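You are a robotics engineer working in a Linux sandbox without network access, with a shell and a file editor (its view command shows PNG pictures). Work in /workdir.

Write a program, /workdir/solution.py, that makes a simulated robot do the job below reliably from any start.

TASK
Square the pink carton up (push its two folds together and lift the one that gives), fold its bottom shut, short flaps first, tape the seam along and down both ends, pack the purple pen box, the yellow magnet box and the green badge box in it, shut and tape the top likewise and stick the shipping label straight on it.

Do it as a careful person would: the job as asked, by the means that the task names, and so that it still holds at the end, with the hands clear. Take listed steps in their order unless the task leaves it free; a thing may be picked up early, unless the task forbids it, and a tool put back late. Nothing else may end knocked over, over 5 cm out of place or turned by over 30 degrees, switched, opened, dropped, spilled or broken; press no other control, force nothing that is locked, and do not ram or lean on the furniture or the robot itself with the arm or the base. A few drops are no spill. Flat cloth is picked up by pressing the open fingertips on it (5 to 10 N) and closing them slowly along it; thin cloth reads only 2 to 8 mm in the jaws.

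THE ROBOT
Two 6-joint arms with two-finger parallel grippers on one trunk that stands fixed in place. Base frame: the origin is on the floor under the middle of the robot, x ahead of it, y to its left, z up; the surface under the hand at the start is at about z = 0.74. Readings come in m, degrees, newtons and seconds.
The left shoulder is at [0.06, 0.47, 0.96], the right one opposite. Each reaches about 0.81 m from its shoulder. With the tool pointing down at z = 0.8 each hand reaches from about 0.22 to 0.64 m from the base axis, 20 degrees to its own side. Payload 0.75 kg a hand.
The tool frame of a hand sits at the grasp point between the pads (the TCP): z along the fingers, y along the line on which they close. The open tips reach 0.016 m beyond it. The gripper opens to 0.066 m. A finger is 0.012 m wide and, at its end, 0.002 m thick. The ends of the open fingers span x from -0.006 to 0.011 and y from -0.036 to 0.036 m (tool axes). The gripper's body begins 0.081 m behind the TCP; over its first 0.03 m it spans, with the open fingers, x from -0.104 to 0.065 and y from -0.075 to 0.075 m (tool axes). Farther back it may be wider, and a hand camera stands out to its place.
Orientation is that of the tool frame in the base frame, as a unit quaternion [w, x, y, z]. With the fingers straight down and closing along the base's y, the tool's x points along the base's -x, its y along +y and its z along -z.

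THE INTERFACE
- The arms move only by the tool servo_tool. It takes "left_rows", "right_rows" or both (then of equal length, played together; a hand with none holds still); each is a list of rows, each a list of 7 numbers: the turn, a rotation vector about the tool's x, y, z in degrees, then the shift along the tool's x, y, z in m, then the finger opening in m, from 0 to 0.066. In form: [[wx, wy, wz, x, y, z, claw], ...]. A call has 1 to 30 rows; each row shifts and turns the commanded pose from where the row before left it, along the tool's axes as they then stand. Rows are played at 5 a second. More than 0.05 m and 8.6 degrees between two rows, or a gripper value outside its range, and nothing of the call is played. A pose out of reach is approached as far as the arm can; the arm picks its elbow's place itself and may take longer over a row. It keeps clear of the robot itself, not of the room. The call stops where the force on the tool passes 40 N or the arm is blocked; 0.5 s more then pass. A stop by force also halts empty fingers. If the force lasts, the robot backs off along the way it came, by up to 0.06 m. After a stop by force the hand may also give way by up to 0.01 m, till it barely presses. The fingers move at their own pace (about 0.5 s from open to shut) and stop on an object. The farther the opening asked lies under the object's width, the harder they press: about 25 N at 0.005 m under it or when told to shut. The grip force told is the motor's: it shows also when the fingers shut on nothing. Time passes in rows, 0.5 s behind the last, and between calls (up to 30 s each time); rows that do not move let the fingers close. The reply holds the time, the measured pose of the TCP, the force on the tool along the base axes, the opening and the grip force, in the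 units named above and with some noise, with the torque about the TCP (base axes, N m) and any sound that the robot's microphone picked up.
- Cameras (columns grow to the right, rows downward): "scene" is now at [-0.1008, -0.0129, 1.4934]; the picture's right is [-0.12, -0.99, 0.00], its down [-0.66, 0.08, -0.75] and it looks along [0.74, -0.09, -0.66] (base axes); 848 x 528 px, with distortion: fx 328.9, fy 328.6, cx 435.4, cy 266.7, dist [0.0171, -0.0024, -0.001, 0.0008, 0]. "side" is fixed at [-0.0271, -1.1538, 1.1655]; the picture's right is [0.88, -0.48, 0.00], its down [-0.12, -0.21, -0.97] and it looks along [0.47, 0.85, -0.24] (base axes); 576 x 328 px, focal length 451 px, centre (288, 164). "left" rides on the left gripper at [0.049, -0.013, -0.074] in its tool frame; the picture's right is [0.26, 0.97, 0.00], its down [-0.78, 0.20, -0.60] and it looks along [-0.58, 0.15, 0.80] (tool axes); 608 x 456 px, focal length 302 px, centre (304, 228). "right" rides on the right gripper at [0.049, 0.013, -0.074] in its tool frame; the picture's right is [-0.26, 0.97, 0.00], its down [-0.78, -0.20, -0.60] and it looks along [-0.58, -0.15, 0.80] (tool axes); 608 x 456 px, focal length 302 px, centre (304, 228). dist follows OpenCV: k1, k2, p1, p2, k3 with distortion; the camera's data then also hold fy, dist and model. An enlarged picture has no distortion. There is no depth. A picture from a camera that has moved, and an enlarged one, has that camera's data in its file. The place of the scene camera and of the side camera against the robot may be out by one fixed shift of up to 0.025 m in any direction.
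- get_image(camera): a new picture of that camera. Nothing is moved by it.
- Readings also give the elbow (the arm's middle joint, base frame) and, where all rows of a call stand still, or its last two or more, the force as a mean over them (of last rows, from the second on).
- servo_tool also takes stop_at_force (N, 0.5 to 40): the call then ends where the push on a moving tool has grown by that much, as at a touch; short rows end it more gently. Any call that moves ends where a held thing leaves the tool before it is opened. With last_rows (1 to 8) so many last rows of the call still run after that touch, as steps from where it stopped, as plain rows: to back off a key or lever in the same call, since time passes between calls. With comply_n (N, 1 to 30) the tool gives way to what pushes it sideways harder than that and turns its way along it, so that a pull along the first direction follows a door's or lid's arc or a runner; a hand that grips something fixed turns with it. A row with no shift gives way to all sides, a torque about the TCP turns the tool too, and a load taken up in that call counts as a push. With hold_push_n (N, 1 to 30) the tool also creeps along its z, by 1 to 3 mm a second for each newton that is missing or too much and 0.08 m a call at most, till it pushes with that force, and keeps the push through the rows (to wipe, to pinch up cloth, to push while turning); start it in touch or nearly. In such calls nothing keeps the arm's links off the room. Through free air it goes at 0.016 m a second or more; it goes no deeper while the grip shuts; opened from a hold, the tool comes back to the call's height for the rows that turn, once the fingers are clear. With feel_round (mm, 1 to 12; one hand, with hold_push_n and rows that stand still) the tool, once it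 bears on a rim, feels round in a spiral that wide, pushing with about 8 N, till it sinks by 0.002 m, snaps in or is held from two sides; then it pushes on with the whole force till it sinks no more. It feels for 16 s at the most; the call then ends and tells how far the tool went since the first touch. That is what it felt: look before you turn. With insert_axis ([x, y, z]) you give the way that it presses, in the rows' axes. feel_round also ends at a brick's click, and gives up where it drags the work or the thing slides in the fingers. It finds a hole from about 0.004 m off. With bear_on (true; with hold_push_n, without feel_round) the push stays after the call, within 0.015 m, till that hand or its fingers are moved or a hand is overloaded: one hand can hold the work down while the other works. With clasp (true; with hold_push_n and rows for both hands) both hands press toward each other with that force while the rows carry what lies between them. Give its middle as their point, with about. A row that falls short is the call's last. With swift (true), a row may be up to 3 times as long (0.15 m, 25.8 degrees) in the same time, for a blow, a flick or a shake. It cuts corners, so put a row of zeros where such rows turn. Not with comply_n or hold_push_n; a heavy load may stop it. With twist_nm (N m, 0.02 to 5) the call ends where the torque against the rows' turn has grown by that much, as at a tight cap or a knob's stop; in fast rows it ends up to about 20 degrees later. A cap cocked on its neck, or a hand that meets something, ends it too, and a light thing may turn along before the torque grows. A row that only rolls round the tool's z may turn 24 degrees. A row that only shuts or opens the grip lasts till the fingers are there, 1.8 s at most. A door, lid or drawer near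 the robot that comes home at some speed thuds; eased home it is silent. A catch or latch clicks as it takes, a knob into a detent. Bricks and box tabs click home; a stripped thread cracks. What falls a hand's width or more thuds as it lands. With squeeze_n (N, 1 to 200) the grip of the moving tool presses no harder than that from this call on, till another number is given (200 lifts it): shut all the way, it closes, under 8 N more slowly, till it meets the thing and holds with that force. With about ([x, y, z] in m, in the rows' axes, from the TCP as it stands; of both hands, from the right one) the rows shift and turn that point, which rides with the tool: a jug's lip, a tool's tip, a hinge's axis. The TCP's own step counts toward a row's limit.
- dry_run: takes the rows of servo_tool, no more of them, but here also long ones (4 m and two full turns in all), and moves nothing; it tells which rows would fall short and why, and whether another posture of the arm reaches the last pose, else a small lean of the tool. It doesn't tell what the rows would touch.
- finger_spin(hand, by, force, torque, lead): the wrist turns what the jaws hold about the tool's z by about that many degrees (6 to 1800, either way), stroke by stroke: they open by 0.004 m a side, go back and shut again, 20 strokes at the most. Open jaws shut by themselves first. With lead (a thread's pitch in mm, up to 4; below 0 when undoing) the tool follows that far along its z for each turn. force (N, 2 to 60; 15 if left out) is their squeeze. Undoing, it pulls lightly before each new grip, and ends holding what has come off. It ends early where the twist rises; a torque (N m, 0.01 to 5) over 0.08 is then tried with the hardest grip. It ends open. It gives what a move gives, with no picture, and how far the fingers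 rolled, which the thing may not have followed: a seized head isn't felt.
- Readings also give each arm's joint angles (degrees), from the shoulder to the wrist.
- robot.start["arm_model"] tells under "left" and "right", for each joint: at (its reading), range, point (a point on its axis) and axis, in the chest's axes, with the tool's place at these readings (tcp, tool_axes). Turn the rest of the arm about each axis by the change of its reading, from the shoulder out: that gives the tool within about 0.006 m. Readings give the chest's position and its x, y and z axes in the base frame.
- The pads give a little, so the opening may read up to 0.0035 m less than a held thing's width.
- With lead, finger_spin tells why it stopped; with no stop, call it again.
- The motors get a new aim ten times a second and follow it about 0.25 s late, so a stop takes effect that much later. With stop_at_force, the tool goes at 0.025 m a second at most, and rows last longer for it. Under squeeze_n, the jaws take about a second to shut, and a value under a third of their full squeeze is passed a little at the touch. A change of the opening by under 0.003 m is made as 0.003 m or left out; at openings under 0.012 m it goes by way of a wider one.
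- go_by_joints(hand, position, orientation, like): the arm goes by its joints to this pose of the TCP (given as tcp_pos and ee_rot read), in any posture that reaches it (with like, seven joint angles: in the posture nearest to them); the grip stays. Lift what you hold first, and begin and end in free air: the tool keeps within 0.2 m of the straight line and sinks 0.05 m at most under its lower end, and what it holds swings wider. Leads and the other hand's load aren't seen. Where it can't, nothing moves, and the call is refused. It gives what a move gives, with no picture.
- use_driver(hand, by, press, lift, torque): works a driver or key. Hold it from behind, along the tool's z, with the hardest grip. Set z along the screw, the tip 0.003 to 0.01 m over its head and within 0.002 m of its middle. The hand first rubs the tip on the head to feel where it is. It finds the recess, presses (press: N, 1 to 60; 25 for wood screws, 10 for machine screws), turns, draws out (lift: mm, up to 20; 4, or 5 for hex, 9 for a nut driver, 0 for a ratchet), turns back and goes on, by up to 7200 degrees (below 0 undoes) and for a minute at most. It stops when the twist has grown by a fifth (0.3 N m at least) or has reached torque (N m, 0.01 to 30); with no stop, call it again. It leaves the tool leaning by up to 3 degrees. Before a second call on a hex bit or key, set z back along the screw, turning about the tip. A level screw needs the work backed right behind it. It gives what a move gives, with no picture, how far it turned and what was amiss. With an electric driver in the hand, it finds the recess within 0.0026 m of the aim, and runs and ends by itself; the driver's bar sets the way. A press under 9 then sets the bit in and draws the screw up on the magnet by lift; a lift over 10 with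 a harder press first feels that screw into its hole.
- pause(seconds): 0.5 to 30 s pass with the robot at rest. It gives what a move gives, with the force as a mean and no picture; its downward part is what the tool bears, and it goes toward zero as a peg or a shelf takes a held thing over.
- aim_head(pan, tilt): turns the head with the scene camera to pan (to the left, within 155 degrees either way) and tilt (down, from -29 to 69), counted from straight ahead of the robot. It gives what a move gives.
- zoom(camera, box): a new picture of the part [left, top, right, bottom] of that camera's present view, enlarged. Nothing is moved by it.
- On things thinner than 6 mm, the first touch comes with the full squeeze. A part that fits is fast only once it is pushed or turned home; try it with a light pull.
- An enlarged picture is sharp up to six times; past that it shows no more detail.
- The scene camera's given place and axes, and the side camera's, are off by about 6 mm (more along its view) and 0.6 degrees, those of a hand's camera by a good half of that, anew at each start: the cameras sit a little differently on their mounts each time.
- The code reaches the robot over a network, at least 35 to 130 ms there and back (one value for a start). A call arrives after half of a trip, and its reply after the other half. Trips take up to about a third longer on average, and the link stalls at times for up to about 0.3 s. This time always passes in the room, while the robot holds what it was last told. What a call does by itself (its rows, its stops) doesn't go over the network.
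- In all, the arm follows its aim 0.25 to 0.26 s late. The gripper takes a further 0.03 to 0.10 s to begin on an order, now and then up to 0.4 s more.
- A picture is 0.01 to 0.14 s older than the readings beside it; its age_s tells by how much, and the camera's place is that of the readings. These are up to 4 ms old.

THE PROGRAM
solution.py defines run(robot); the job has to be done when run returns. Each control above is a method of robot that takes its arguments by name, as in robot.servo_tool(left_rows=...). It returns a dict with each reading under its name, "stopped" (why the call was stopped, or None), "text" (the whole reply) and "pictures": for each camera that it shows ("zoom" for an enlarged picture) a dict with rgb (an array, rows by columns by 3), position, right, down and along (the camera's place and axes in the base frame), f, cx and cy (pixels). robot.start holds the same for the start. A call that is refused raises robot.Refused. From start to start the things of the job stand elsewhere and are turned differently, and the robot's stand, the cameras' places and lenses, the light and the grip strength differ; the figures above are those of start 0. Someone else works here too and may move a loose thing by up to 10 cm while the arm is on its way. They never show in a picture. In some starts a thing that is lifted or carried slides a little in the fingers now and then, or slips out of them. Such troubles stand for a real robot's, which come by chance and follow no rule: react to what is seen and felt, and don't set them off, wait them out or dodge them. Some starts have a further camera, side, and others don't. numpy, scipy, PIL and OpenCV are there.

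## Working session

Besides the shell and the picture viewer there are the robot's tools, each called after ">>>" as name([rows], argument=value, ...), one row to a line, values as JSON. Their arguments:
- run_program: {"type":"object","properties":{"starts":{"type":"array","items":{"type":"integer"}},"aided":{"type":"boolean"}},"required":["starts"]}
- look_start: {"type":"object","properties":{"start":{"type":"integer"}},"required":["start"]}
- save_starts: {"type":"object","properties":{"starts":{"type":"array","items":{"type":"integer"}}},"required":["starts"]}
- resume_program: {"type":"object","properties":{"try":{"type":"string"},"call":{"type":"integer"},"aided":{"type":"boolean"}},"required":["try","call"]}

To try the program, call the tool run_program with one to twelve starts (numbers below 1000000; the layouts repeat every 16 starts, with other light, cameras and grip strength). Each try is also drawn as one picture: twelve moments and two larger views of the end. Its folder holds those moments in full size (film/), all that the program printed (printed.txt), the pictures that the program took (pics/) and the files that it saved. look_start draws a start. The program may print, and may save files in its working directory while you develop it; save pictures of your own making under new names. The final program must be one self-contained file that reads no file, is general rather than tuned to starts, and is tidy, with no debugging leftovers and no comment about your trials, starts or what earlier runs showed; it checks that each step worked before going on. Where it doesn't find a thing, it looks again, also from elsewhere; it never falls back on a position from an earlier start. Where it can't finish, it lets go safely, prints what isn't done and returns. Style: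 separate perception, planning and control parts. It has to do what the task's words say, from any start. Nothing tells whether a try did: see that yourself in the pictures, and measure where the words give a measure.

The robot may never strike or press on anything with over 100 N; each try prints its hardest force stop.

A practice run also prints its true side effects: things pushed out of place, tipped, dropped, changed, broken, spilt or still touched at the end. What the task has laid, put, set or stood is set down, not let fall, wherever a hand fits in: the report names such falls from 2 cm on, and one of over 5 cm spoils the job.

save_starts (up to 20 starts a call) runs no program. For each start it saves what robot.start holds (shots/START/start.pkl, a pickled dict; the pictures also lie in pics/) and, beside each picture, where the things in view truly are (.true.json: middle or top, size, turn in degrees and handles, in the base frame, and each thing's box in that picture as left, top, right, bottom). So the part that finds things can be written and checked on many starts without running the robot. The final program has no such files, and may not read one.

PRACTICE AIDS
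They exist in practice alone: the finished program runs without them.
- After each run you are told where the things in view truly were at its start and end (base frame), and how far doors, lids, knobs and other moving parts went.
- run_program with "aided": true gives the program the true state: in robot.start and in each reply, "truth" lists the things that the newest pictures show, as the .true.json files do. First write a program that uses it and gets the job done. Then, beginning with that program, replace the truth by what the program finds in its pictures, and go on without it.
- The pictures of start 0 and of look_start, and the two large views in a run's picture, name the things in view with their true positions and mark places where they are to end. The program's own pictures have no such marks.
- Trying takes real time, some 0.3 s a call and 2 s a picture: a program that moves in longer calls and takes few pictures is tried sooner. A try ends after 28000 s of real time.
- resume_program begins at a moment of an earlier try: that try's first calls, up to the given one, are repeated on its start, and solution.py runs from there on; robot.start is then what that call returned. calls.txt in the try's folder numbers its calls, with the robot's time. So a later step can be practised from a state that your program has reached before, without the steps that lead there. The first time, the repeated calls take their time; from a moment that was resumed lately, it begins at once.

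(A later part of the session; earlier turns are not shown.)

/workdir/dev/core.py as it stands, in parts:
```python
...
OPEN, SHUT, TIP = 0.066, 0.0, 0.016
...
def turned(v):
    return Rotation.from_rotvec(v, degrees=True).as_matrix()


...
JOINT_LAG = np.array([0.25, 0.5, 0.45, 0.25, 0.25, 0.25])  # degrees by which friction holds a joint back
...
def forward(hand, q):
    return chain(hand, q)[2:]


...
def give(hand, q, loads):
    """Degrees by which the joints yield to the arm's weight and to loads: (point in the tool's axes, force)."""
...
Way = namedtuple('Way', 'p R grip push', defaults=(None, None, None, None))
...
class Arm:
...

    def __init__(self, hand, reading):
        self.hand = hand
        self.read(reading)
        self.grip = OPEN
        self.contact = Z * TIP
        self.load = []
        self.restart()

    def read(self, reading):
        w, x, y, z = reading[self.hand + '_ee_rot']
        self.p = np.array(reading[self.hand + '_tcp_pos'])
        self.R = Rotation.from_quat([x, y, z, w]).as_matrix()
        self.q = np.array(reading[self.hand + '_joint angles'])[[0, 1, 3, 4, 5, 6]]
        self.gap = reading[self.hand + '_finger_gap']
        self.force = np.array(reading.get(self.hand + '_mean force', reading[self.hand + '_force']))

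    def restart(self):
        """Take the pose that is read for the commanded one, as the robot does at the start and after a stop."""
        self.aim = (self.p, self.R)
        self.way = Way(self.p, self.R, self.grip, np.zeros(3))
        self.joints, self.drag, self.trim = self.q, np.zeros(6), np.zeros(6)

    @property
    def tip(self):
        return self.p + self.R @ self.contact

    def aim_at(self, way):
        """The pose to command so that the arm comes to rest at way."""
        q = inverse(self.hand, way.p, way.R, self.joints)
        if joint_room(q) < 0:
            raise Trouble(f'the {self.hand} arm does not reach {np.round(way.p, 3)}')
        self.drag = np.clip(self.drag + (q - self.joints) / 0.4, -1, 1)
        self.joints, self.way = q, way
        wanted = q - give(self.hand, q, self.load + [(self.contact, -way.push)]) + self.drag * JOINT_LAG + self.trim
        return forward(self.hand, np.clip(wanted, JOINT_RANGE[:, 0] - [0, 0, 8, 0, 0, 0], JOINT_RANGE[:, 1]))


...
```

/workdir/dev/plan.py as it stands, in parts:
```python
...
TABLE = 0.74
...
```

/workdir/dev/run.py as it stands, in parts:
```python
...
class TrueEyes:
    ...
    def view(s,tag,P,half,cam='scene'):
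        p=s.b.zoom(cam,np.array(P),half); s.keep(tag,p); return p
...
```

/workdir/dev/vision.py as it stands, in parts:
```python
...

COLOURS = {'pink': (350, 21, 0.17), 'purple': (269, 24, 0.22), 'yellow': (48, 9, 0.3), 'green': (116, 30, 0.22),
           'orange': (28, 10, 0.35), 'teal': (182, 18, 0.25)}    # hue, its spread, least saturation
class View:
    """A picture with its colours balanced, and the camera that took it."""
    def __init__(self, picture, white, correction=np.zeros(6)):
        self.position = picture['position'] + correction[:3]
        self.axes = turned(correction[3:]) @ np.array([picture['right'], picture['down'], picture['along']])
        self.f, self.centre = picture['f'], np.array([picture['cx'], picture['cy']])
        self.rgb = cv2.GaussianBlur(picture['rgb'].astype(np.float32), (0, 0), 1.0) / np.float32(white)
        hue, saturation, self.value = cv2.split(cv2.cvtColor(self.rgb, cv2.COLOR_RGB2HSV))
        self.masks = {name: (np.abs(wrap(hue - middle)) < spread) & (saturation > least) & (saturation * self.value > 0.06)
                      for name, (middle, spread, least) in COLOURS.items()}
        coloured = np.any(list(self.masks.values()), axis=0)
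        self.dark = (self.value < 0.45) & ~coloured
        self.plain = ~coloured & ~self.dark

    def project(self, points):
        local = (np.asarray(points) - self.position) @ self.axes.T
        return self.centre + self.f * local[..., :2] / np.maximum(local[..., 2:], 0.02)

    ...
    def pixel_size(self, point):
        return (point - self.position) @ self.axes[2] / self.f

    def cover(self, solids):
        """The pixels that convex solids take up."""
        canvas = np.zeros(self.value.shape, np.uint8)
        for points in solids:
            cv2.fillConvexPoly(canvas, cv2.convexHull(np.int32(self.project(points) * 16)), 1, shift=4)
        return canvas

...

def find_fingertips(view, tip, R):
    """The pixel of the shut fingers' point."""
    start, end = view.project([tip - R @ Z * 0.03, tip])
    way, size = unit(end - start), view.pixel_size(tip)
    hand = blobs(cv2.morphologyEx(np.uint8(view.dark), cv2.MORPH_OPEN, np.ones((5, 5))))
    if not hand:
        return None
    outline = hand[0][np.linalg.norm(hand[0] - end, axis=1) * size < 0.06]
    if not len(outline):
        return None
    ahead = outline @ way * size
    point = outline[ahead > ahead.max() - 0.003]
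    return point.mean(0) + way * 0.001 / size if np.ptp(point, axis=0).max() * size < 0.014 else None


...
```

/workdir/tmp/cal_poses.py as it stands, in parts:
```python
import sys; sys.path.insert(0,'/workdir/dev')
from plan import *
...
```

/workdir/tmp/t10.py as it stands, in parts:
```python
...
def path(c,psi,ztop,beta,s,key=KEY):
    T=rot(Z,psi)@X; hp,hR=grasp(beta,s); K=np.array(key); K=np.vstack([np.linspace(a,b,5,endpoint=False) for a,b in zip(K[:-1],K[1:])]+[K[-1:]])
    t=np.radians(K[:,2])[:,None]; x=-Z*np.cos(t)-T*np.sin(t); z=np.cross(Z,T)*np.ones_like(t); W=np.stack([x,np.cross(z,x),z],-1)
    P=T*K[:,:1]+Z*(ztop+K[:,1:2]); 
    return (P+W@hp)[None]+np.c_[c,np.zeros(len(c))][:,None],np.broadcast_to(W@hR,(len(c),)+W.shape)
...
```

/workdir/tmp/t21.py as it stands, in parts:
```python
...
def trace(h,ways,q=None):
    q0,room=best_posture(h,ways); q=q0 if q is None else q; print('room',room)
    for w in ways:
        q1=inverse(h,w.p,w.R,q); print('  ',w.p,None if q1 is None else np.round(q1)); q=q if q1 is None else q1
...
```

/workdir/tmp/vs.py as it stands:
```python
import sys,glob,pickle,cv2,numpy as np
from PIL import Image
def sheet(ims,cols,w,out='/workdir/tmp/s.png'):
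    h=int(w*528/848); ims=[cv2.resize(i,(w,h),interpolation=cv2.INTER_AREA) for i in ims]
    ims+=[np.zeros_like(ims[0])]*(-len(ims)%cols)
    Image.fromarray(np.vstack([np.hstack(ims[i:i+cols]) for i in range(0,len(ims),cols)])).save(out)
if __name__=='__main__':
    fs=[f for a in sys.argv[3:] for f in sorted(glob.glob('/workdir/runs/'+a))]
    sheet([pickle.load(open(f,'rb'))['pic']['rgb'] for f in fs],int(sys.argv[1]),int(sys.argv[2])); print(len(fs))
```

>>> run_program(starts=[20,23,26,28], aided=true)

```text
start 20: the program ran to its end; ended at 94 s after 68 calls; force stops 0; side effects: none; picture: runs/100_start20/film.png
truly, at the start (base frame, m): pink carton middle [0.41, -0.113, 0.742], turned -78.0 degrees; purple pen box middle [0.503, 0.227, 0.755], turned -177.0 degrees; pink carton inside top [0.366, -0.122, 0.828], turned -78.0 degrees; yellow magnet box middle [0.338, 0.079, 0.756], turned 107.0 degrees; green badge box middle [0.449, 0.088, 0.758], turned -108.0 degrees; shipping label middle [0.609, 0.097, 0.815], turned -92.0 degrees; pink carton left bottom flap middle [0.315, -0.097, 0.749], turned to 0.0 degrees (shut 90.0, open 0.0); pink carton front bottom flap middle [0.318, -0.132, 0.742], turned to 0.0 degrees (shut 90.0, open 0.0); pink carton left wall middle [0.403, -0.078, 0.749], turned to 2.0 degrees (shut 90.0, open 0.0); pink carton left top flap middle [0.491, -0.06, 0.749], turned to 0.0 degrees (shut 90.0, open 0.0); pink carton back bottom flap middle [0.352, -0.298, 0.752], turned to 0.0 degrees (shut 90.0, open 0.0); pink carton front top flap middle [0.502, -0.094, 0.742], turned to 0.0 degrees (shut 90.0, open 0.0); pink carton back wall middle [0.444, -0.279, 0.752], turned to 178.0 degrees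 (shut 90.0, open 0.0); pink carton right bottom flap middle [0.363, -0.332, 0.745], turned to -0.0 degrees (shut 90.0, open 0.0); pink carton right wall middle [0.451, -0.314, 0.745], turned to 2.0 degrees (shut 90.0, open 0.0); pink carton back top flap middle [0.536, -0.26, 0.752], turned to 0.0 degrees (shut 90.0, open 0.0)
truly, at the end (base frame, m): pink carton middle [0.41, -0.113, 0.742], turned -78.0 degrees; purple pen box middle [0.503, 0.227, 0.755], turned -177.0 degrees; pink carton inside top [0.366, -0.122, 0.828], turned -78.0 degrees; yellow magnet box middle [0.338, 0.079, 0.756], turned 107.0 degrees; green badge box middle [0.449, 0.088, 0.758], turned -108.0 degrees; shipping label middle [0.609, 0.097, 0.815], turned -92.0 degrees; pink carton right bottom flap middle [0.363, -0.332, 0.745], turned to -0.0 degrees (shut 90.0, open 0.0); teal tape gun middle [0.494, -0.516, 0.769], turned 10.0 degrees; pink carton back bottom flap middle [0.352, -0.298, 0.752], turned to 0.0 degrees (shut 90.0, open 0.0); pink carton right wall middle [0.451, -0.314, 0.745], turned to 2.0 degrees (shut 90.0, open 0.0); pink carton back wall middle [0.444, -0.279, 0.752], turned to 178.0 degrees (shut 90.0, open 0.0); pink carton right top flap middle [0.539, -0.296, 0.745], turned to -0.0 degrees (shut 90.0, open 0.0); pink carton back top flap middle [0.536, -0.26, 0.752], turned to 0.0 degrees (shut 90.0, open 0.0)
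truly, parts that move: pink carton left bottom flap turns from 90 (shut) to 0 (open) degrees: 0 at the start, 0 to 0 on the way, 0 at the end; pink carton front bottom flap turns from 90 (shut) to 0 (open) degrees: 0 at the start, 0 to 0 on the way, 0 at the end; pink carton left wall turns from 90 (shut) to 0 (open) degrees: 2 at the start, 2 to 2 on the way, 2 at the end; pink carton left top flap turns from 90 (shut) to 0 (open) degrees: 0 at the start, 0 to 0 on the way, 0 at the end; pink carton back bottom flap turns from 90 (shut) to 0 (open) degrees: 0 at the start, 0 to 0 on the way, 0 at the end; pink carton front top flap turns from 90 (shut) to 0 (open) degrees: 0 at the start, 0 to 0 on the way, 0 at the end; pink carton back wall turns from 90 (shut) to 0 (open) degrees: 178 at the start, 178 to 178 on the way, 178 at the end; pink carton right bottom flap turns from 90 (shut) to 0 (open) degrees: -0 at the start, -0 to -0 on the way, -0 at the end
MARK st call 68 t 93.5

start 23: the program ran to its end; ended at 96 s after 68 calls; force stops 0; side effects: none; picture: runs/100_start23/film.png
truly, at the start (base frame, m): pink carton middle [0.409, -0.148, 0.742], turned -80.0 degrees; purple pen box middle [0.479, 0.257, 0.755], turned -38.0 degrees; pink carton inside top [0.365, -0.156, 0.828], turned -80.0 degrees; yellow magnet box middle [0.356, 0.043, 0.756], turned -151.0 degrees; green badge box middle [0.513, 0.071, 0.758], turned 86.0 degrees; shipping label middle [0.626, 0.142, 0.815], turned -78.0 degrees; pink carton left bottom flap middle [0.314, -0.13, 0.749], turned to 0.0 degrees (shut 90.0, open 0.0); pink carton front bottom flap middle [0.317, -0.165, 0.742], turned to 0.0 degrees (shut 90.0, open 0.0); pink carton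 left wall middle [0.403, -0.114, 0.749], turned to 2.0 degrees (shut 90.0, open 0.0); label feeder middle [0.651, 0.147, 0.777], turned -78.0 degrees; pink carton left top flap middle [0.491, -0.098, 0.749], turned to 0.0 degrees (shut 90.0, open 0.0); pink carton back bottom flap middle [0.347, -0.332, 0.752], turned to 0.0 degrees (shut 90.0, open 0.0); pink carton front top flap middle [0.501, -0.132, 0.742], turned to 0.0 degrees (shut 90.0, open 0.0); pink carton back wall middle [0.439, -0.315, 0.752], turned to 178.0 degrees (shut 90.0, open 0.0); pink carton right bottom flap middle [0.357, -0.366, 0.745], turned to -0.0 degrees (shut 90.0, open 0.0); pink carton right wall middle [0.446, -0.35, 0.745], turned to 2.0 degrees (shut 90.0, open 0.0)
truly, at the end (base frame, m): pink carton middle [0.409, -0.148, 0.742], turned -80.0 degrees; purple pen box middle [0.479, 0.257, 0.755], turned -38.0 degrees; pink carton inside top [0.365, -0.156, 0.828], turned -80.0 degrees; yellow magnet box middle [0.356, 0.043, 0.756], turned -151.0 degrees; green badge box middle [0.513, 0.071, 0.758], turned 86.0 degrees; shipping label middle [0.626, 0.142, 0.815], turned -78.0 degrees; pink carton right bottom flap middle [0.357, -0.366, 0.745], turned to -0.0 degrees (shut 90.0, open 0.0); pink carton back bottom flap middle [0.347, -0.332, 0.752], turned to 0.0 degrees (shut 90.0, open 0.0); teal tape gun middle [0.494, -0.516, 0.769], turned 10.0 degrees; pink carton right wall middle [0.446, -0.35, 0.745], turned to 2.0 degrees (shut 90.0, open 0.0); pink carton back wall middle [0.439, -0.315, 0.752], turned to 178.0 degrees (shut 90.0, open 0.0); pink carton back top flap middle [0.532, -0.299, 0.752], turned to 0.0 degrees (shut 90.0, open 0.0)
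truly, parts that move: pink carton left bottom flap turns from 90 (shut) to 0 (open) degrees: 0 at the start, 0 to 0 on the way, 0 at the end; pink carton front bottom flap turns from 90 (shut) to 0 (open) degrees: 0 at the start, 0 to 0 on the way, 0 at the end; pink carton left wall turns from 90 (shut) to 0 (open) degrees: 2 at the start, 2 to 2 on the way, 2 at the end; pink carton left top flap turns from 90 (shut) to 0 (open) degrees: 0 at the start, 0 to 0 on the way, 0 at the end; pink carton back bottom flap turns from 90 (shut) to 0 (open) degrees: 0 at the start, 0 to 0 on the way, 0 at the end; pink carton front top flap turns from 90 (shut) to 0 (open) degrees: 0 at the start, 0 to 0 on the way, 0 at the end; pink carton back wall turns from 90 (shut) to 0 (open) degrees: 178 at the start, 178 to 178 on the way, 178 at the end; pink carton right bottom flap turns from 90 (shut) to 0 (open) degrees: -0 at the start, -0 to -0 on the way, -0 at the end
MARK st call 68 t 95.8

start 26: the program ran to its end; ended at 97 s after 68 calls; force stops 0; side effects: none; picture: runs/100_start26/film.png
truly, at the start (base frame, m): pink carton middle [0.475, -0.117, 0.742], turned -93.0 degrees; purple pen box middle [0.463, 0.152, 0.755], turned -2.0 degrees; pink carton inside top [0.431, -0.114, 0.828], turned -93.0 degrees; yellow magnet box middle [0.415, 0.081, 0.756], turned -1.0 degrees; green badge box middle [0.445, 0.248, 0.758], turned -98.0 degrees; shipping label middle [0.624, 0.174, 0.815], turned -111.0 degrees; pink carton front bottom flap middle [0.382, -0.112, 0.742], turned to 0.0 degrees (shut 90.0, open 0.0); pink carton left bottom flap middle [0.387, -0.077, 0.749], turned to 0.0 degrees (shut 90.0, open 0.0); pink carton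 back bottom flap middle [0.373, -0.282, 0.752], turned to 0.0 degrees (shut 90.0, open 0.0); pink carton left wall middle [0.477, -0.082, 0.749], turned to 2.0 degrees (shut 90.0, open 0.0); pink carton back wall middle [0.467, -0.286, 0.752], turned to 178.0 degrees (shut 90.0, open 0.0); pink carton right bottom flap middle [0.375, -0.317, 0.745], turned to -0.0 degrees (shut 90.0, open 0.0); pink carton front top flap middle [0.569, -0.121, 0.742], turned to 0.0 degrees (shut 90.0, open 0.0); pink carton left top flap middle [0.567, -0.086, 0.749], turned to 0.0 degrees (shut 90.0, open 0.0); pink carton back top flap middle [0.561, -0.291, 0.752], turned to 0.0 degrees (shut 90.0, open 0.0); teal tape gun middle [0.494, -0.516, 0.769], turned 10.0 degrees
truly, at the end (base frame, m): pink carton middle [0.475, -0.117, 0.742], turned -93.0 degrees; purple pen box middle [0.463, 0.152, 0.755], turned -2.0 degrees; pink carton inside top [0.431, -0.114, 0.828], turned -93.0 degrees; yellow magnet box middle [0.415, 0.081, 0.756], turned -1.0 degrees; green badge box middle [0.445, 0.248, 0.758], turned -98.0 degrees; shipping label middle [0.624, 0.174, 0.815], turned -111.0 degrees; teal tape gun middle [0.494, -0.516, 0.769], turned 10.0 degrees; pink carton right bottom flap middle [0.375, -0.317, 0.745], turned to -0.0 degrees (shut 90.0, open 0.0); pink carton back bottom flap middle [0.373, -0.282, 0.752], turned to 0.0 degrees (shut 90.0, open 0.0); pink carton back wall middle [0.467, -0.286, 0.752], turned to 178.0 degrees (shut 90.0, open 0.0); pink carton back top flap middle [0.561, -0.291, 0.752], turned to 0.0 degrees (shut 90.0, open 0.0)
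truly, parts that move: pink carton front bottom flap turns from 90 (shut) to 0 (open) degrees: 0 at the start, 0 to 0 on the way, 0 at the end; pink carton left bottom flap turns from 90 (shut) to 0 (open) degrees: 0 at the start, 0 to 0 on the way, 0 at the end; pink carton back bottom flap turns from 90 (shut) to 0 (open) degrees: 0 at the start, 0 to 0 on the way, 0 at the end; pink carton left wall turns from 90 (shut) to 0 (open) degrees: 2 at the start, 2 to 2 on the way, 2 at the end; pink carton back wall turns from 90 (shut) to 0 (open) degrees: 178 at the start, 178 to 178 on the way, 178 at the end; pink carton right bottom flap turns from 90 (shut) to 0 (open) degrees: -0 at the start, -0 to -0 on the way, -0 at the end; pink carton front top flap turns from 90 (shut) to 0 (open) degrees: 0 at the start, 0 to 0 on the way, 0 at the end; pink carton left top flap turns from 90 (shut) to 0 (open) degrees: 0 at the start, 0 to 0 on the way, 0 at the end
MARK st call 68 t 97.2

start 28: the program ran to its end; ended at 95 s after 68 calls; force stops 0; side effects: none; picture: runs/100_start28/film.png
truly, at the start (base frame, m): pink carton middle [0.475, -0.061, 0.742], turned -92.0 degrees; purple pen box middle [0.539, 0.237, 0.755], turned -154.0 degrees; pink carton inside top [0.43, -0.06, 0.828], turned -92.0 degrees; yellow magnet box middle [0.369, 0.138, 0.756], turned -79.0 degrees; green badge box middle [0.468, 0.104, 0.758], turned -174.0 degrees; shipping label middle [0.707, 0.169, 0.815], turned -59.0 degrees; pink carton left bottom flap middle [0.386, -0.024, 0.749], turned to 0.0 degrees (shut 90.0, open 0.0); pink carton left wall middle [0.476, -0.026, 0.749], turned to 2.0 degrees (shut 90.0, open 0.0); pink carton front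 bottom flap middle [0.381, -0.059, 0.742], turned to 0.0 degrees (shut 90.0, open 0.0); pink carton left top flap middle [0.566, -0.029, 0.749], turned to 0.0 degrees (shut 90.0, open 0.0); pink carton front top flap middle [0.569, -0.064, 0.742], turned to 0.0 degrees (shut 90.0, open 0.0); pink carton back bottom flap middle [0.377, -0.229, 0.752], turned to 0.0 degrees (shut 90.0, open 0.0); pink carton right bottom flap middle [0.38, -0.264, 0.745], turned to -0.0 degrees (shut 90.0, open 0.0); label feeder middle [0.729, 0.182, 0.777], turned -59.0 degrees; pink carton back wall middle [0.471, -0.231, 0.752], turned to 178.0 degrees (shut 90.0, open 0.0); pink carton right wall middle [0.47, -0.267, 0.745], turned to 2.0 degrees (shut 90.0, open 0.0)
truly, at the end (base frame, m): pink carton middle [0.475, -0.061, 0.742], turned -92.0 degrees; purple pen box middle [0.539, 0.237, 0.755], turned -154.0 degrees; pink carton inside top [0.43, -0.06, 0.828], turned -92.0 degrees; yellow magnet box middle [0.369, 0.138, 0.756], turned -79.0 degrees; green badge box middle [0.533, 0.118, 0.758], turned -171.0 degrees; shipping label middle [0.707, 0.169, 0.815], turned -59.0 degrees; teal tape gun middle [0.544, -0.466, 0.769], turned 10.0 degrees; pink carton right bottom flap middle [0.38, -0.264, 0.745], turned to -0.0 degrees (shut 90.0, open 0.0); pink carton back bottom flap middle [0.377, -0.229, 0.752], turned to 0.0 degrees (shut 90.0, open 0.0); pink carton right wall middle [0.47, -0.267, 0.745], turned to 2.0 degrees (shut 90.0, open 0.0); pink carton back wall middle [0.471, -0.231, 0.752], turned to 178.0 degrees (shut 90.0, open 0.0)
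truly, parts that move: pink carton left bottom flap turns from 90 (shut) to 0 (open) degrees: 0 at the start, 0 to 0 on the way, 0 at the end; pink carton left wall turns from 90 (shut) to 0 (open) degrees: 2 at the start, 2 to 2 on the way, 2 at the end; pink carton front bottom flap turns from 90 (shut) to 0 (open) degrees: 0 at the start, 0 to 0 on the way, 0 at the end; pink carton left top flap turns from 90 (shut) to 0 (open) degrees: 0 at the start, 0 to 0 on the way, 0 at the end; pink carton front top flap turns from 90 (shut) to 0 (open) degrees: 0 at the start, 0 to 0 on the way, 0 at the end; pink carton back bottom flap turns from 90 (shut) to 0 (open) degrees: 0 at the start, 0 to 0 on the way, 0 at the end; pink carton right bottom flap turns from 90 (shut) to 0 (open) degrees: -0 at the start, -0 to -0 on the way, -0 at the end; pink carton back wall turns from 90 (shut) to 0 (open) degrees: 178 at the start, 178 to 178 on the way, 178 at the end
MARK st call 68 t 95.4
```

```bash
cd /workdir; cat > tmp/t50.py <<'EOF'
import sys,glob,pickle,time; sys.path.insert(0,'/workdir/dev'); sys.path.insert(0,'/workdir/tmp')
from vision import *
from vs import sheet
def white_of(pic):
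    v=View(pic,[255]*3); g=np.array([[x,y,TABLE] for x in np.linspace(.36,.75,12) for y in np.linspace(-.4,.45,20)])
    px=np.int32(v.project(g)); ok=(px>=0).all(1)&(px[:,0]<pic['rgb'].shape[1])&(px[:,1]<pic['rgb'].shape[0]); c=v.rgb[px[ok,1],px[ok,0]]*255
    return np.median(c,0)
def load(s):
    D=[pickle.load(open(f,'rb')) for f in sorted(glob.glob(f'/workdir/runs/100_start{s}/v*.pkl'))]
    return D,white_of([d for d in D if d['tag']=='table'][0]['pic'])
if __name__=='__main__':
    s=int(sys.argv[1]); D,white=load(s); ims=[]
    for d in D:
        if not d['tag'].startswith('tip'): continue
        h=d['tag'].split('_')[1]; P,R,q=d['arms'][h][:3]; v=View(d['pic'],white); tip=P+R@[.002,0,TIP]
        px=find_fingertips(v,tip,R); im=d['pic']['rgb'].copy()
        cv2.circle(im,tuple(np.int32(v.project(tip))),6,(255,0,0),2)
        if px is not None: cv2.circle(im,tuple(np.int32(px)),6,(0,255,0),2)
        cv2.putText(im,d['tag'][4:],(10,50),0,1.8,(255,255,0),3); ims.append(im)
    sheet(ims,6,300)
EOF
python3 tmp/t50.py 20
```

```text
(no output)
```

View /workdir/tmp/s.png

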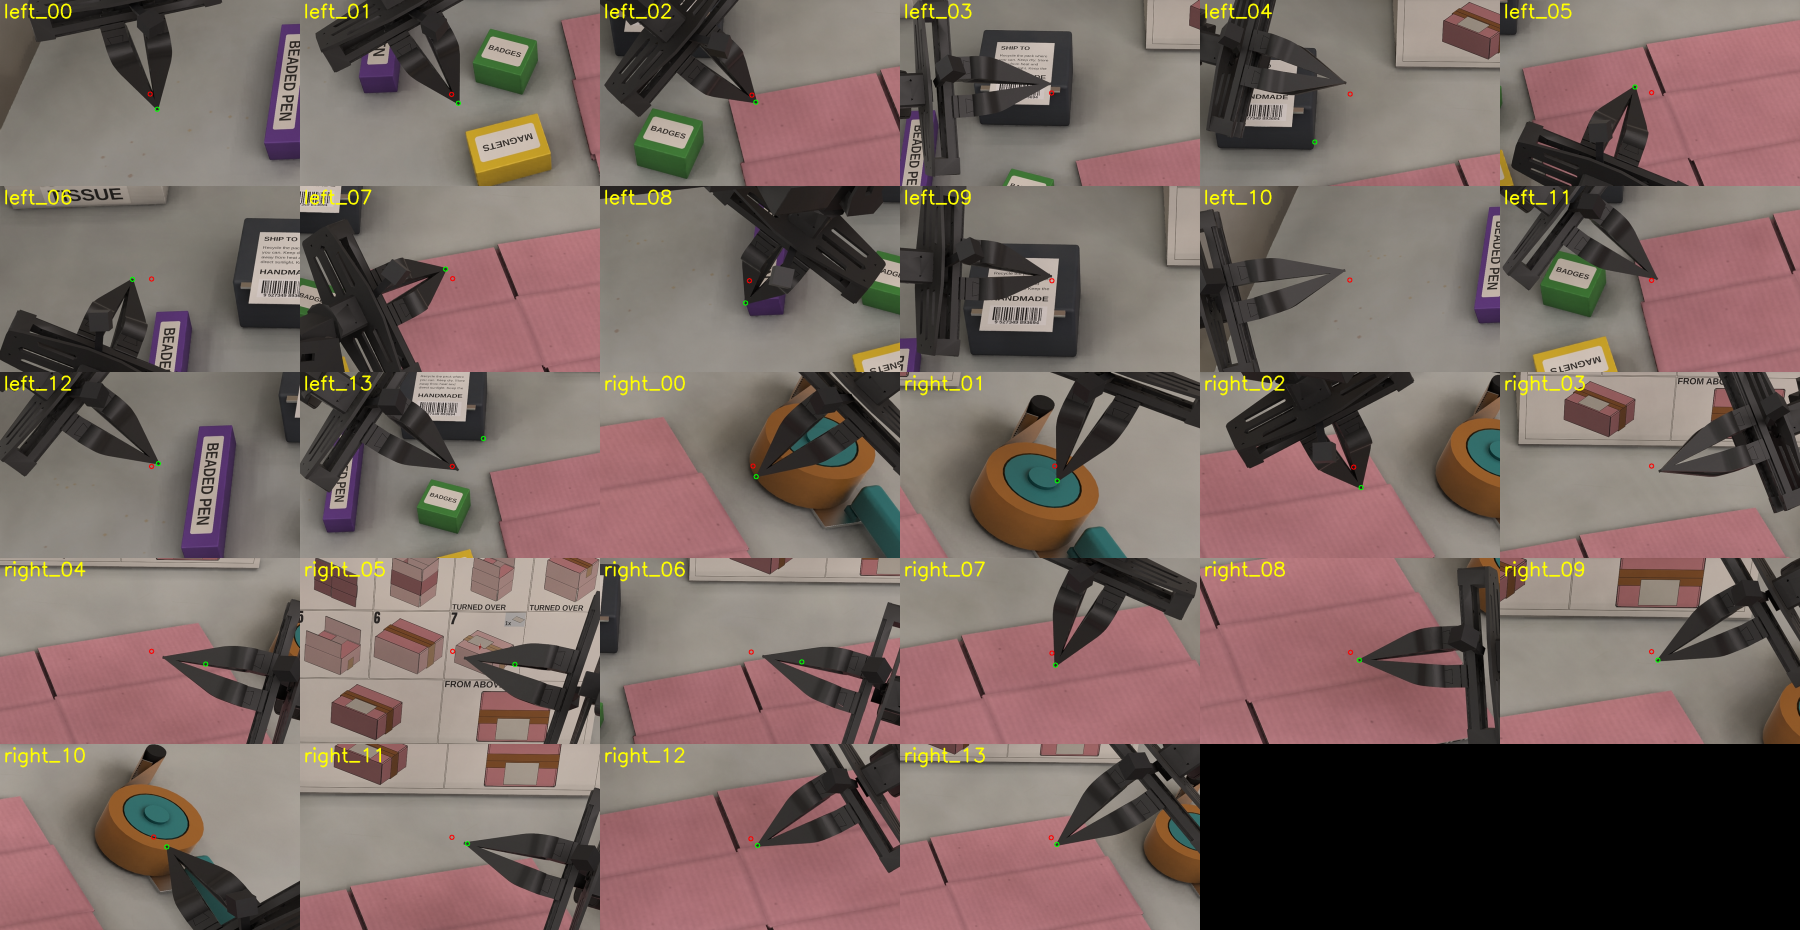

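```bash
cd /workdir; python3 - <<'EOF'
import re
s=open('dev/vision.py').read()
a=s.index('def find_fingertips'); 
s=s[:a]+'''def find_fingertips(view, p, R):
    """The pixel of the shut fingers' point, by the match of their dark wedge; None if it does not stand out."""
    def wedge(length):
        return [[p + R @ [0.002 + x * (0.006 + 0.2 * back), y * (0.0012 + 0.33 * back), TIP - back]
                 for back in (0, length) for x in (-1, 1) for y in (-1, 1)]]

    tip = view.project(p + R @ POINT)
    size = view.pixel_size(p)
    inside, band = view.cover(wedge(0.014)), int(0.012 / size) | 1
    outside = cv2.dilate(inside, cv2.getStructuringElement(cv2.MORPH_ELLIPSE, (band, band))) > view.cover(wedge(0.04))
    if not inside.any():
        return None
    x, y, w, h = cv2.boundingRect(np.uint8(outside) | inside)
    template = np.float32(inside / inside.sum() - outside / outside.sum())[y:y + h, x:x + w]
    scores = cv2.matchTemplate(np.clip((0.85 - view.value) / 0.3, 0, 1) * ~view.coloured, template, cv2.TM_CCORR)
    rows, columns = np.indices(scores.shape)
    _, best, _, at = cv2.minMaxLoc(scores * (np.hypot(columns - x, rows - y) * size < 0.045))
    return (tip + at - [x, y], best)
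'''
s=s.replace("coloured = np.any","self.coloured = np.any").replace("& ~coloured\n","& ~self.coloured\n").replace("= ~coloured &","= ~self.coloured &")
s=s.replace("COLOURS = {","POINT = np.array([0.002, 0, TIP])    # the middle of the shut fingers' ends, in the tool's axes\nCOLOURS = {")
open('dev/vision.py','w').write(s)
s=open('tmp/t50.py').read()
s=s.replace("px=find_fingertips(v,tip,R);","px,sc=find_fingertips(v,P,R);").replace("d['tag'][4:],","d['tag'][4:]+' %.2f'%sc,")
open('tmp/t50.py','w').write(s)
EOF
python3 tmp/t50.py 23
```

```text
(no output)
```

View /workdir/tmp/s.png

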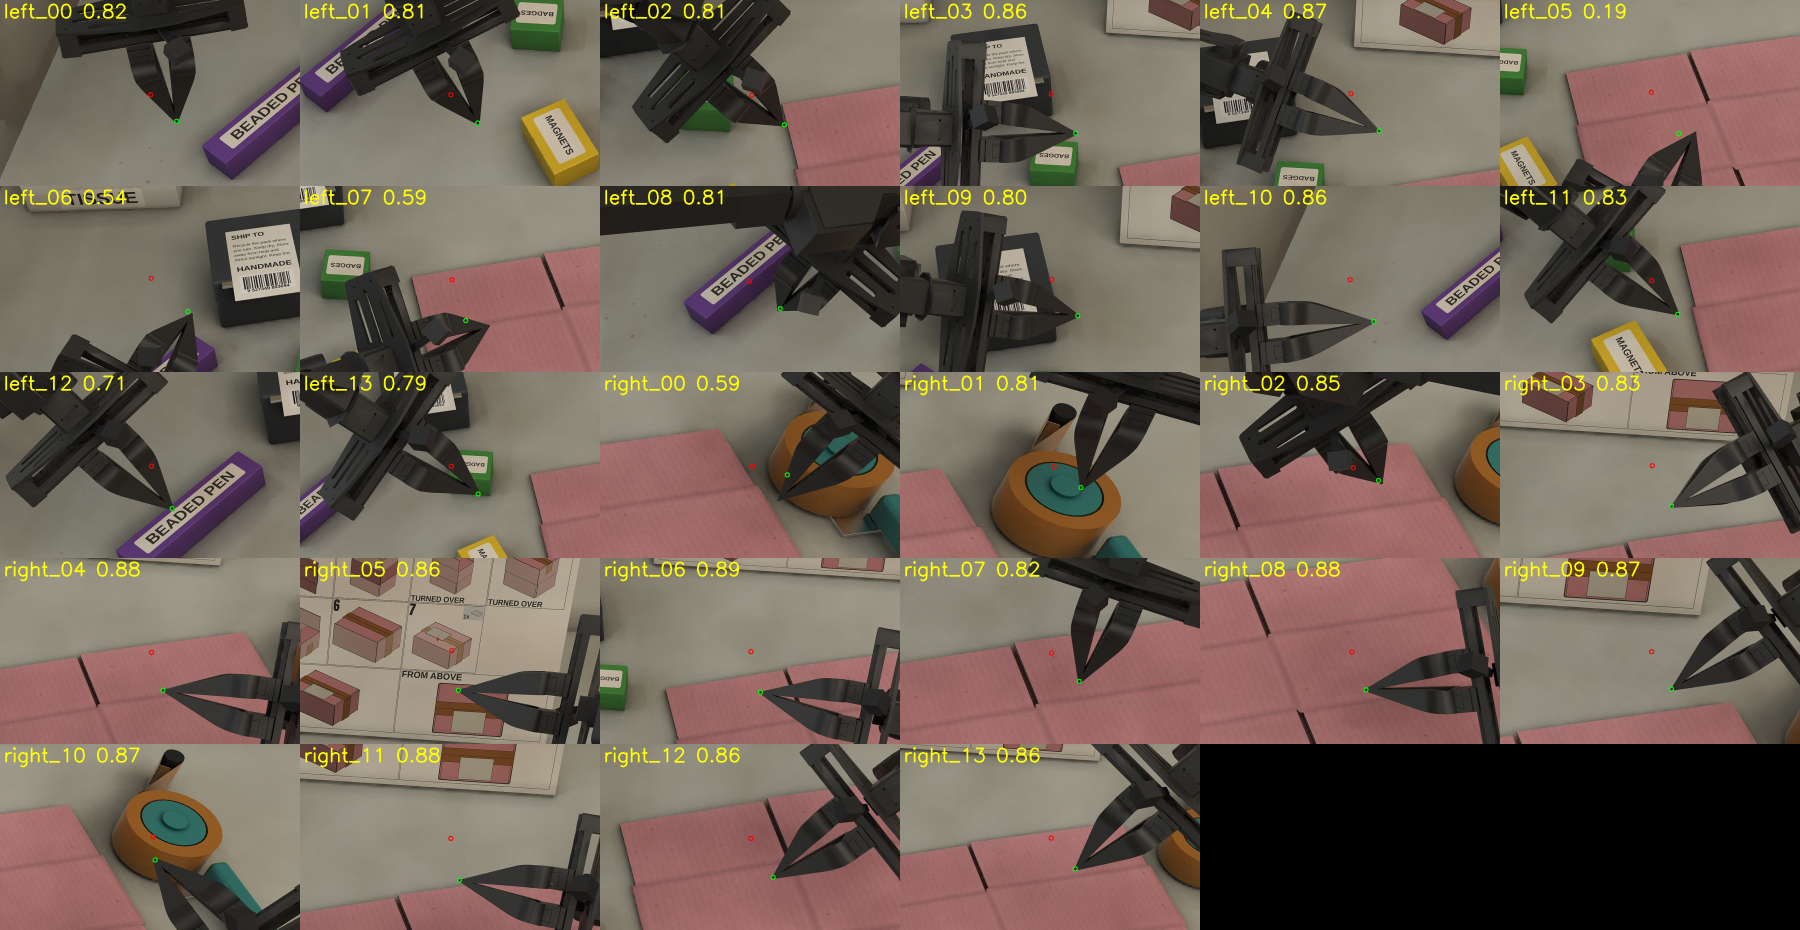

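```bash
cd /workdir; sed -i 's/\* size < 0.045))/* size < 0.08))/' dev/vision.py; cat > tmp/t51.py <<'EOF'
from t50 import *
np.set_printoptions(precision=1,suppress=True,linewidth=220)
ALLS={}
for s in (20,23,26,28):
    D,white=load(s); S=[]
    for d in D:
        if not d['tag'].startswith('tip'): continue
        h=d['tag'].split('_')[1]; P,R,q=d['arms'][h][:3]; v=View(d['pic'],white)
        px,sc=find_fingertips(v,P,R)
        if sc>0.68: S.append((v.position,v.axes,(px-v.centre)/v.f,h,q,h[0]+d['tag'][-2:]))
        else: print(s,d['tag'],round(sc,2))
    ALLS[s]=S
pickle.dump(ALLS,open('/workdir/tmp/sight.pkl','wb'))
EOF
cd tmp; python3 t51.py; cat > t52.py <<'EOF'
import sys,pickle; sys.path.insert(0,'/workdir/dev')
from vision import *
np.set_printoptions(precision=1,suppress=True,linewidth=220)
A=pickle.load(open('/workdir/tmp/sight.pkl','rb'))
def miss(c,S,n):
    o=[]
    for pos,axes,ray,h,q,_ in S:
        k=c[6:6+n] if h=='left' else c[6+n:]; k=np.r_[k,np.zeros(20)]
        g=give(h,q,[])
        P,R=forward(h,q+np.r_[k[:5],0]+np.r_[0,k[8:12],0]*g); l=turned(c[3:6])@axes@(P+R@(POINT+k[5:8])-pos-c[:3])
        o.append(ray*l[2]-l[:2])
    return np.array(o)
for name,sg in (('joints',[.7,.7,.7,2,2]),('+tool',[.7,.7,.7,2,2,.002,.002,.002]),('+flex',[.7,.7,.7,2,2,.002,.002,.002,1,1,1,1])):
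  n=len(sg); sig=np.array([.015]*3+[.5]*3+sg*2); print(name)
  for s,S in A.items():
    f=lambda S: least_squares(lambda x:np.r_[miss(x*sig,S,n).ravel()/.0015,x],np.zeros(len(sig))).x*sig
    c=f(S); u=np.array([1]*5+[1000]*3+[1]*4)[:n]; print(s,c[:3]*1000,c[3:6],c[6:6+n]*u,c[6+n:]*u,'rms %.1f'%(np.sqrt((miss(c,S,n)**2).sum(1).mean())*1000))
    if name=='joints': print('  ',*['%s%s'%(a[5],np.round(m*1000).astype(int)) for a,m in zip(S,miss(c,S,n))])
EOF
python3 t52.py
```

```text
23 tip_right_00 0.66
26 tip_left_06 0.63
26 tip_right_00 0.65
28 tip_right_00 0.56
joints
20 [4.1 6.  3.2] [-0.4 -0.1 -0. ] [-1.6 -0.1  0.   3.6  1.5] [-0.6 -0.2  0.4  1.6 -0.2] rms 0.8
   l00[1 0] l01[0 0] l02[0 0] l03[-2  0] l04[-1  0] l05[0 0] l06[1 0] l07[0 0] l08[-1  1] l09[0 0] l10[-1  0] l11[0 0] l12[1 0] l13[0 0] r00[ 0 -1] r01[ 0 -1] r02[0 1] r03[1 0] r04[1 0] r05[0 0] r06[1 0] r07[0 0] r08[0 1] r09[0 0] r10[-1  0] r11[0 1] r12[0 0] r13[ 1 -1]
23 [16.9 15.5  9.2] [-0.4 -0.  -0.7] [ 1.7  0.  -0.4 -1.8 -2.2] [ 0.7  0.2 -0.2 -4.   0.9] rms 0.9
   l00[0 0] l01[ 0 -1] l02[2 0] l03[0 0] l04[-1 -1] l05[ 1 -1] l06[ 0 -1] l07[0 0] l08[0 0] l09[0 0] l10[0 0] l11[-1  0] l12[-1  1] l13[2 1] r01[0 0] r02[1 0] r03[ 0 -1] r04[0 0] r05[0 1] r06[0 0] r07[0 0] r08[-1  1] r09[0 0] r10[0 0] r11[0 0] r12[ 0 -1] r13[-1  0]
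26 [-13.7  15.   13.1] [-0.3 -0.4 -0.5] [ 0.1 -0.  -0.6 -0.6  0.8] [-0.  -0.2 -0.3  0.6 -1. ] rms 4.1
   l00[-2 -2] l01[18  7] l02[-2  0] l03[-1  1] l04[-2  0] l05[ 0 -2] l07[-1  0] l08[-2 -4] l09[0 1] l10[ 0 -1] l11[-3  0] l12[-1  0] l13[-2  0] r01[0 0] r02[1 0] r03[1 0] r04[0 0] r05[0 1] r06[ 0 -1] r07[ 0 -1] r08[-1  0] r09[0 0] r10[1 0] r11[0 0] r12[-1  0] r13[ 0 -1]
28 [  0.8 -12.1  15.7] [-0.4  0.4  0.7] [-1.  -0.1 -0.2  2.1  0.7] [-0.7 -0.2  0.6  1.5 -1.6] rms 0.7
   l00[1 0] l01[0 0] l02[0 0] l03[-1  0] l04[-1  0] l05[-1  0] l06[1 0] l07[0 0] l08[0 0] l09[1 0] l10[-1  0] l11[0 0] l12[0 0] l13[-1 -1] r01[0 0] r02[0 1] r03[1 0] r04[1 0] r05[0 0] r06[0 1] r07[-1  0] r08[0 0] r09[0 0] r10[-1  0] r11[0 0] r12[0 0] r13[0 0]
+tool
20 [3.5 5.1 2.3] [-0.4 -0.   0. ] [-1.5 -0.1  0.1  3.4  1.4  1.5 -0.7 -0.7] [-0.5 -0.1  0.4  1.6 -0.2  0.9  0.1 -1. ] rms 0.6
23 [17.4 15.1  9.8] [-0.3  0.  -0.6] [ 1.6  0.1 -0.3 -1.6 -2.5  1.6  0.6  0.2] [ 0.8  0.1 -0.2 -4.   0.9  0.   0.3  0.3] rms 0.7
26 [-13.3  14.9  13.7] [-0.2 -0.3 -0.4] [ 0.1  0.  -0.5 -0.6  0.6  2.3  0.3 -0.6] [ 0.1 -0.2 -0.3  0.5 -1.   0.1  0.5  0.2] rms 4.1
28 [  0.3 -12.3  14.6] [-0.4  0.4  0.7] [-0.9 -0.  -0.1  1.9  0.7  0.8 -1.1 -0.8] [-0.6 -0.1  0.6  1.5 -1.6  1.  -0.2 -0.8] rms 0.6
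+flex
20 [4.1 4.5 3.1] [-0.4  0.  -0. ] [-1.5 -0.2  0.1  3.3  1.4  1.5 -0.8 -0.6  0.1  0.1 -0.2  0. ] [-0.6 -0.3  0.5  1.6 -0.2  1.  -0.1 -1.2  0.3  0.2  0.2 -0.1] rms 0.6
23 [16.9 15.3  9.4] [-0.4  0.  -0.6] [ 1.6  0.2 -0.3 -1.6 -2.4  1.6  0.6  0.2 -0.2 -0.1  0.  -0. ] [ 0.8  0.2 -0.2 -4.1  0.9 -0.   0.5  0.4 -0.1 -0.2 -0.2  0. ] rms 0.7
26 [-12.3  15.5  15.5] [-0.2 -0.4 -0.4] [ 0.  -0.2 -0.7 -0.9  0.6  2.  -0.5 -0.8  0.2  0.6 -1.2 -0.5] [ 0.  -0.2 -0.2  0.4 -1.   0.2  0.7  0.5 -0.  -0.7 -0.  -0.2] rms 4.0
28 [  0.3 -12.2  14.8] [-0.4  0.4  0.6] [-0.9 -0.2 -0.1  1.9  0.6  0.8 -0.9 -0.8  0.1  0.1  0.  -0.2] [-0.6 -0.1  0.6  1.5 -1.6  1.  -0.2 -0.8 -0.   0.2  0.  -0. ] rms 0.5
```

```bash
cd /workdir; python3 - <<'EOF'
s=open('dev/core.py').read()
old=s[s.index("    def __init__(self, hand, reading):"):s.index("    @property\n    def tip(self):")]
new='''    def __init__(self, hand, reading):
        self.hand, self.offset = hand, np.zeros(6)
        self.read(reading)
        self.grip = OPEN
        self.contact = Z * TIP
        self.load = []
        self.restart()

    def read(self, reading):
        """The joints truly stand by their offsets away from what they read."""
        self.reading = reading
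        self.q = np.array(reading[self.hand + '_joint angles'])[[0, 1, 3, 4, 5, 6]] + self.offset
        self.p, self.R = forward(self.hand, self.q)
        self.gap = reading[self.hand + '_finger_gap']
        self.force = np.array(reading.get(self.hand + '_mean force', reading[self.hand + '_force']))

    def restart(self):
        """Take the pose that is read for the commanded one, as the robot does at the start and after a stop."""
        w, x, y, z = self.reading[self.hand + '_ee_rot']
        self.aim = (np.array(self.reading[self.hand + '_tcp_pos']), Rotation.from_quat([x, y, z, w]).as_matrix())
        self.way = Way(self.p, self.R, self.grip, np.zeros(3))
        self.joints, self.drag, self.trim = self.q, np.zeros(6), np.zeros(6)

'''
s=s.replace(old,new)
s=s.replace("self.drag * JOINT_LAG + self.trim\n","self.drag * JOINT_LAG + self.trim - self.offset\n")
open('dev/core.py','w').write(s)
EOF
cat > tmp/t53.py <<'EOF'
import sys,pickle; sys.path.insert(0,'/workdir/dev')
from vision import *
np.set_printoptions(precision=1,suppress=True,linewidth=220)
A=pickle.load(open('/workdir/tmp/sight.pkl','rb'))
def miss(c,S):
    o=[]
    for pos,axes,ray,h,q,_ in S:
        P,R=forward(h,q+np.r_[c[6:11] if h=='left' else c[11:],0]); l=turned(c[3:6])@axes@(P+R@[.003,0,TIP-.0005]-pos-c[:3]); o.append(ray*l[2]-l[:2])
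    return np.array(o)
sig=np.array([.015]*3+[.5]*3+[1,.3,.5,2.5,2]*2)
S=A[20]; J=np.array([miss(e*sig*.01,S)-miss(0*sig,S) for e in np.eye(16)])*100/.001   # 16,n,2
def err3(c,S):
    o=[]
    for pos,axes,ray,h,q,_ in S:
        P,R=forward(h,q+np.r_[c[6:11] if h=='left' else c[11:],0]); T=P+R@POINT
        d=axes.T@turned(c[3:6]).T@np.r_[ray,1]; Q=pos+c[:3]+d*(0.8-pos[2]-c[2])/d[2]
        o.append(np.r_[T,Q[:2]])
    return np.array(o)
E=np.array([err3(e*sig*.01,S)-err3(0*sig,S) for e in np.eye(16)]).reshape(16,-1)*100
def cost(I):
    M=J[:,I].reshape(16,-1); C=np.linalg.inv(M@M.T+np.eye(16)); return np.sqrt(np.trace(E.T@C@E)/len(S))*1000
I=list(range(len(S)))
while len(I)>11:
    print(len(I),round(cost(I),2),[S[i][5] for i in I] if len(I) in(20,18,16,14,12) else '')
    I.remove(min(I,key=lambda i:cost([k for k in I if k!=i])))
EOF
python3 tmp/t53.py; python3 tmp/vs.py 2 800 '100_start2[08]/v*table.pkl' '100_start2[08]/v*all.pkl'
```

```text
28 3.26 
27 3.27 
26 3.28 
25 3.3 
24 3.33 
23 3.35 
22 3.37 
21 3.42 
20 3.46 ['l00', 'l04', 'l05', 'l07', 'l08', 'l09', 'l10', 'l13', 'r00', 'r01', 'r02', 'r03', 'r05', 'r06', 'r07', 'r08', 'r09', 'r10', 'r12', 'r13']
19 3.51 
18 3.55 ['l00', 'l04', 'l05', 'l07', 'l08', 'l09', 'l10', 'l13', 'r00', 'r01', 'r02', 'r05', 'r06', 'r08', 'r09', 'r10', 'r12', 'r13']
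17 3.61 
16 3.68 ['l04', 'l05', 'l07', 'l08', 'l09', 'l10', 'l13', 'r00', 'r01', 'r02', 'r05', 'r06', 'r08', 'r10', 'r12', 'r13']
15 3.77 
14 3.86 ['l04', 'l07', 'l08', 'l09', 'l10', 'l13', 'r00', 'r01', 'r02', 'r05', 'r08', 'r10', 'r12', 'r13']
13 3.95 
12 4.07 ['l07', 'l08', 'l09', 'l10', 'l13', 'r00', 'r01', 'r02', 'r05', 'r08', 'r12', 'r13']
4
```

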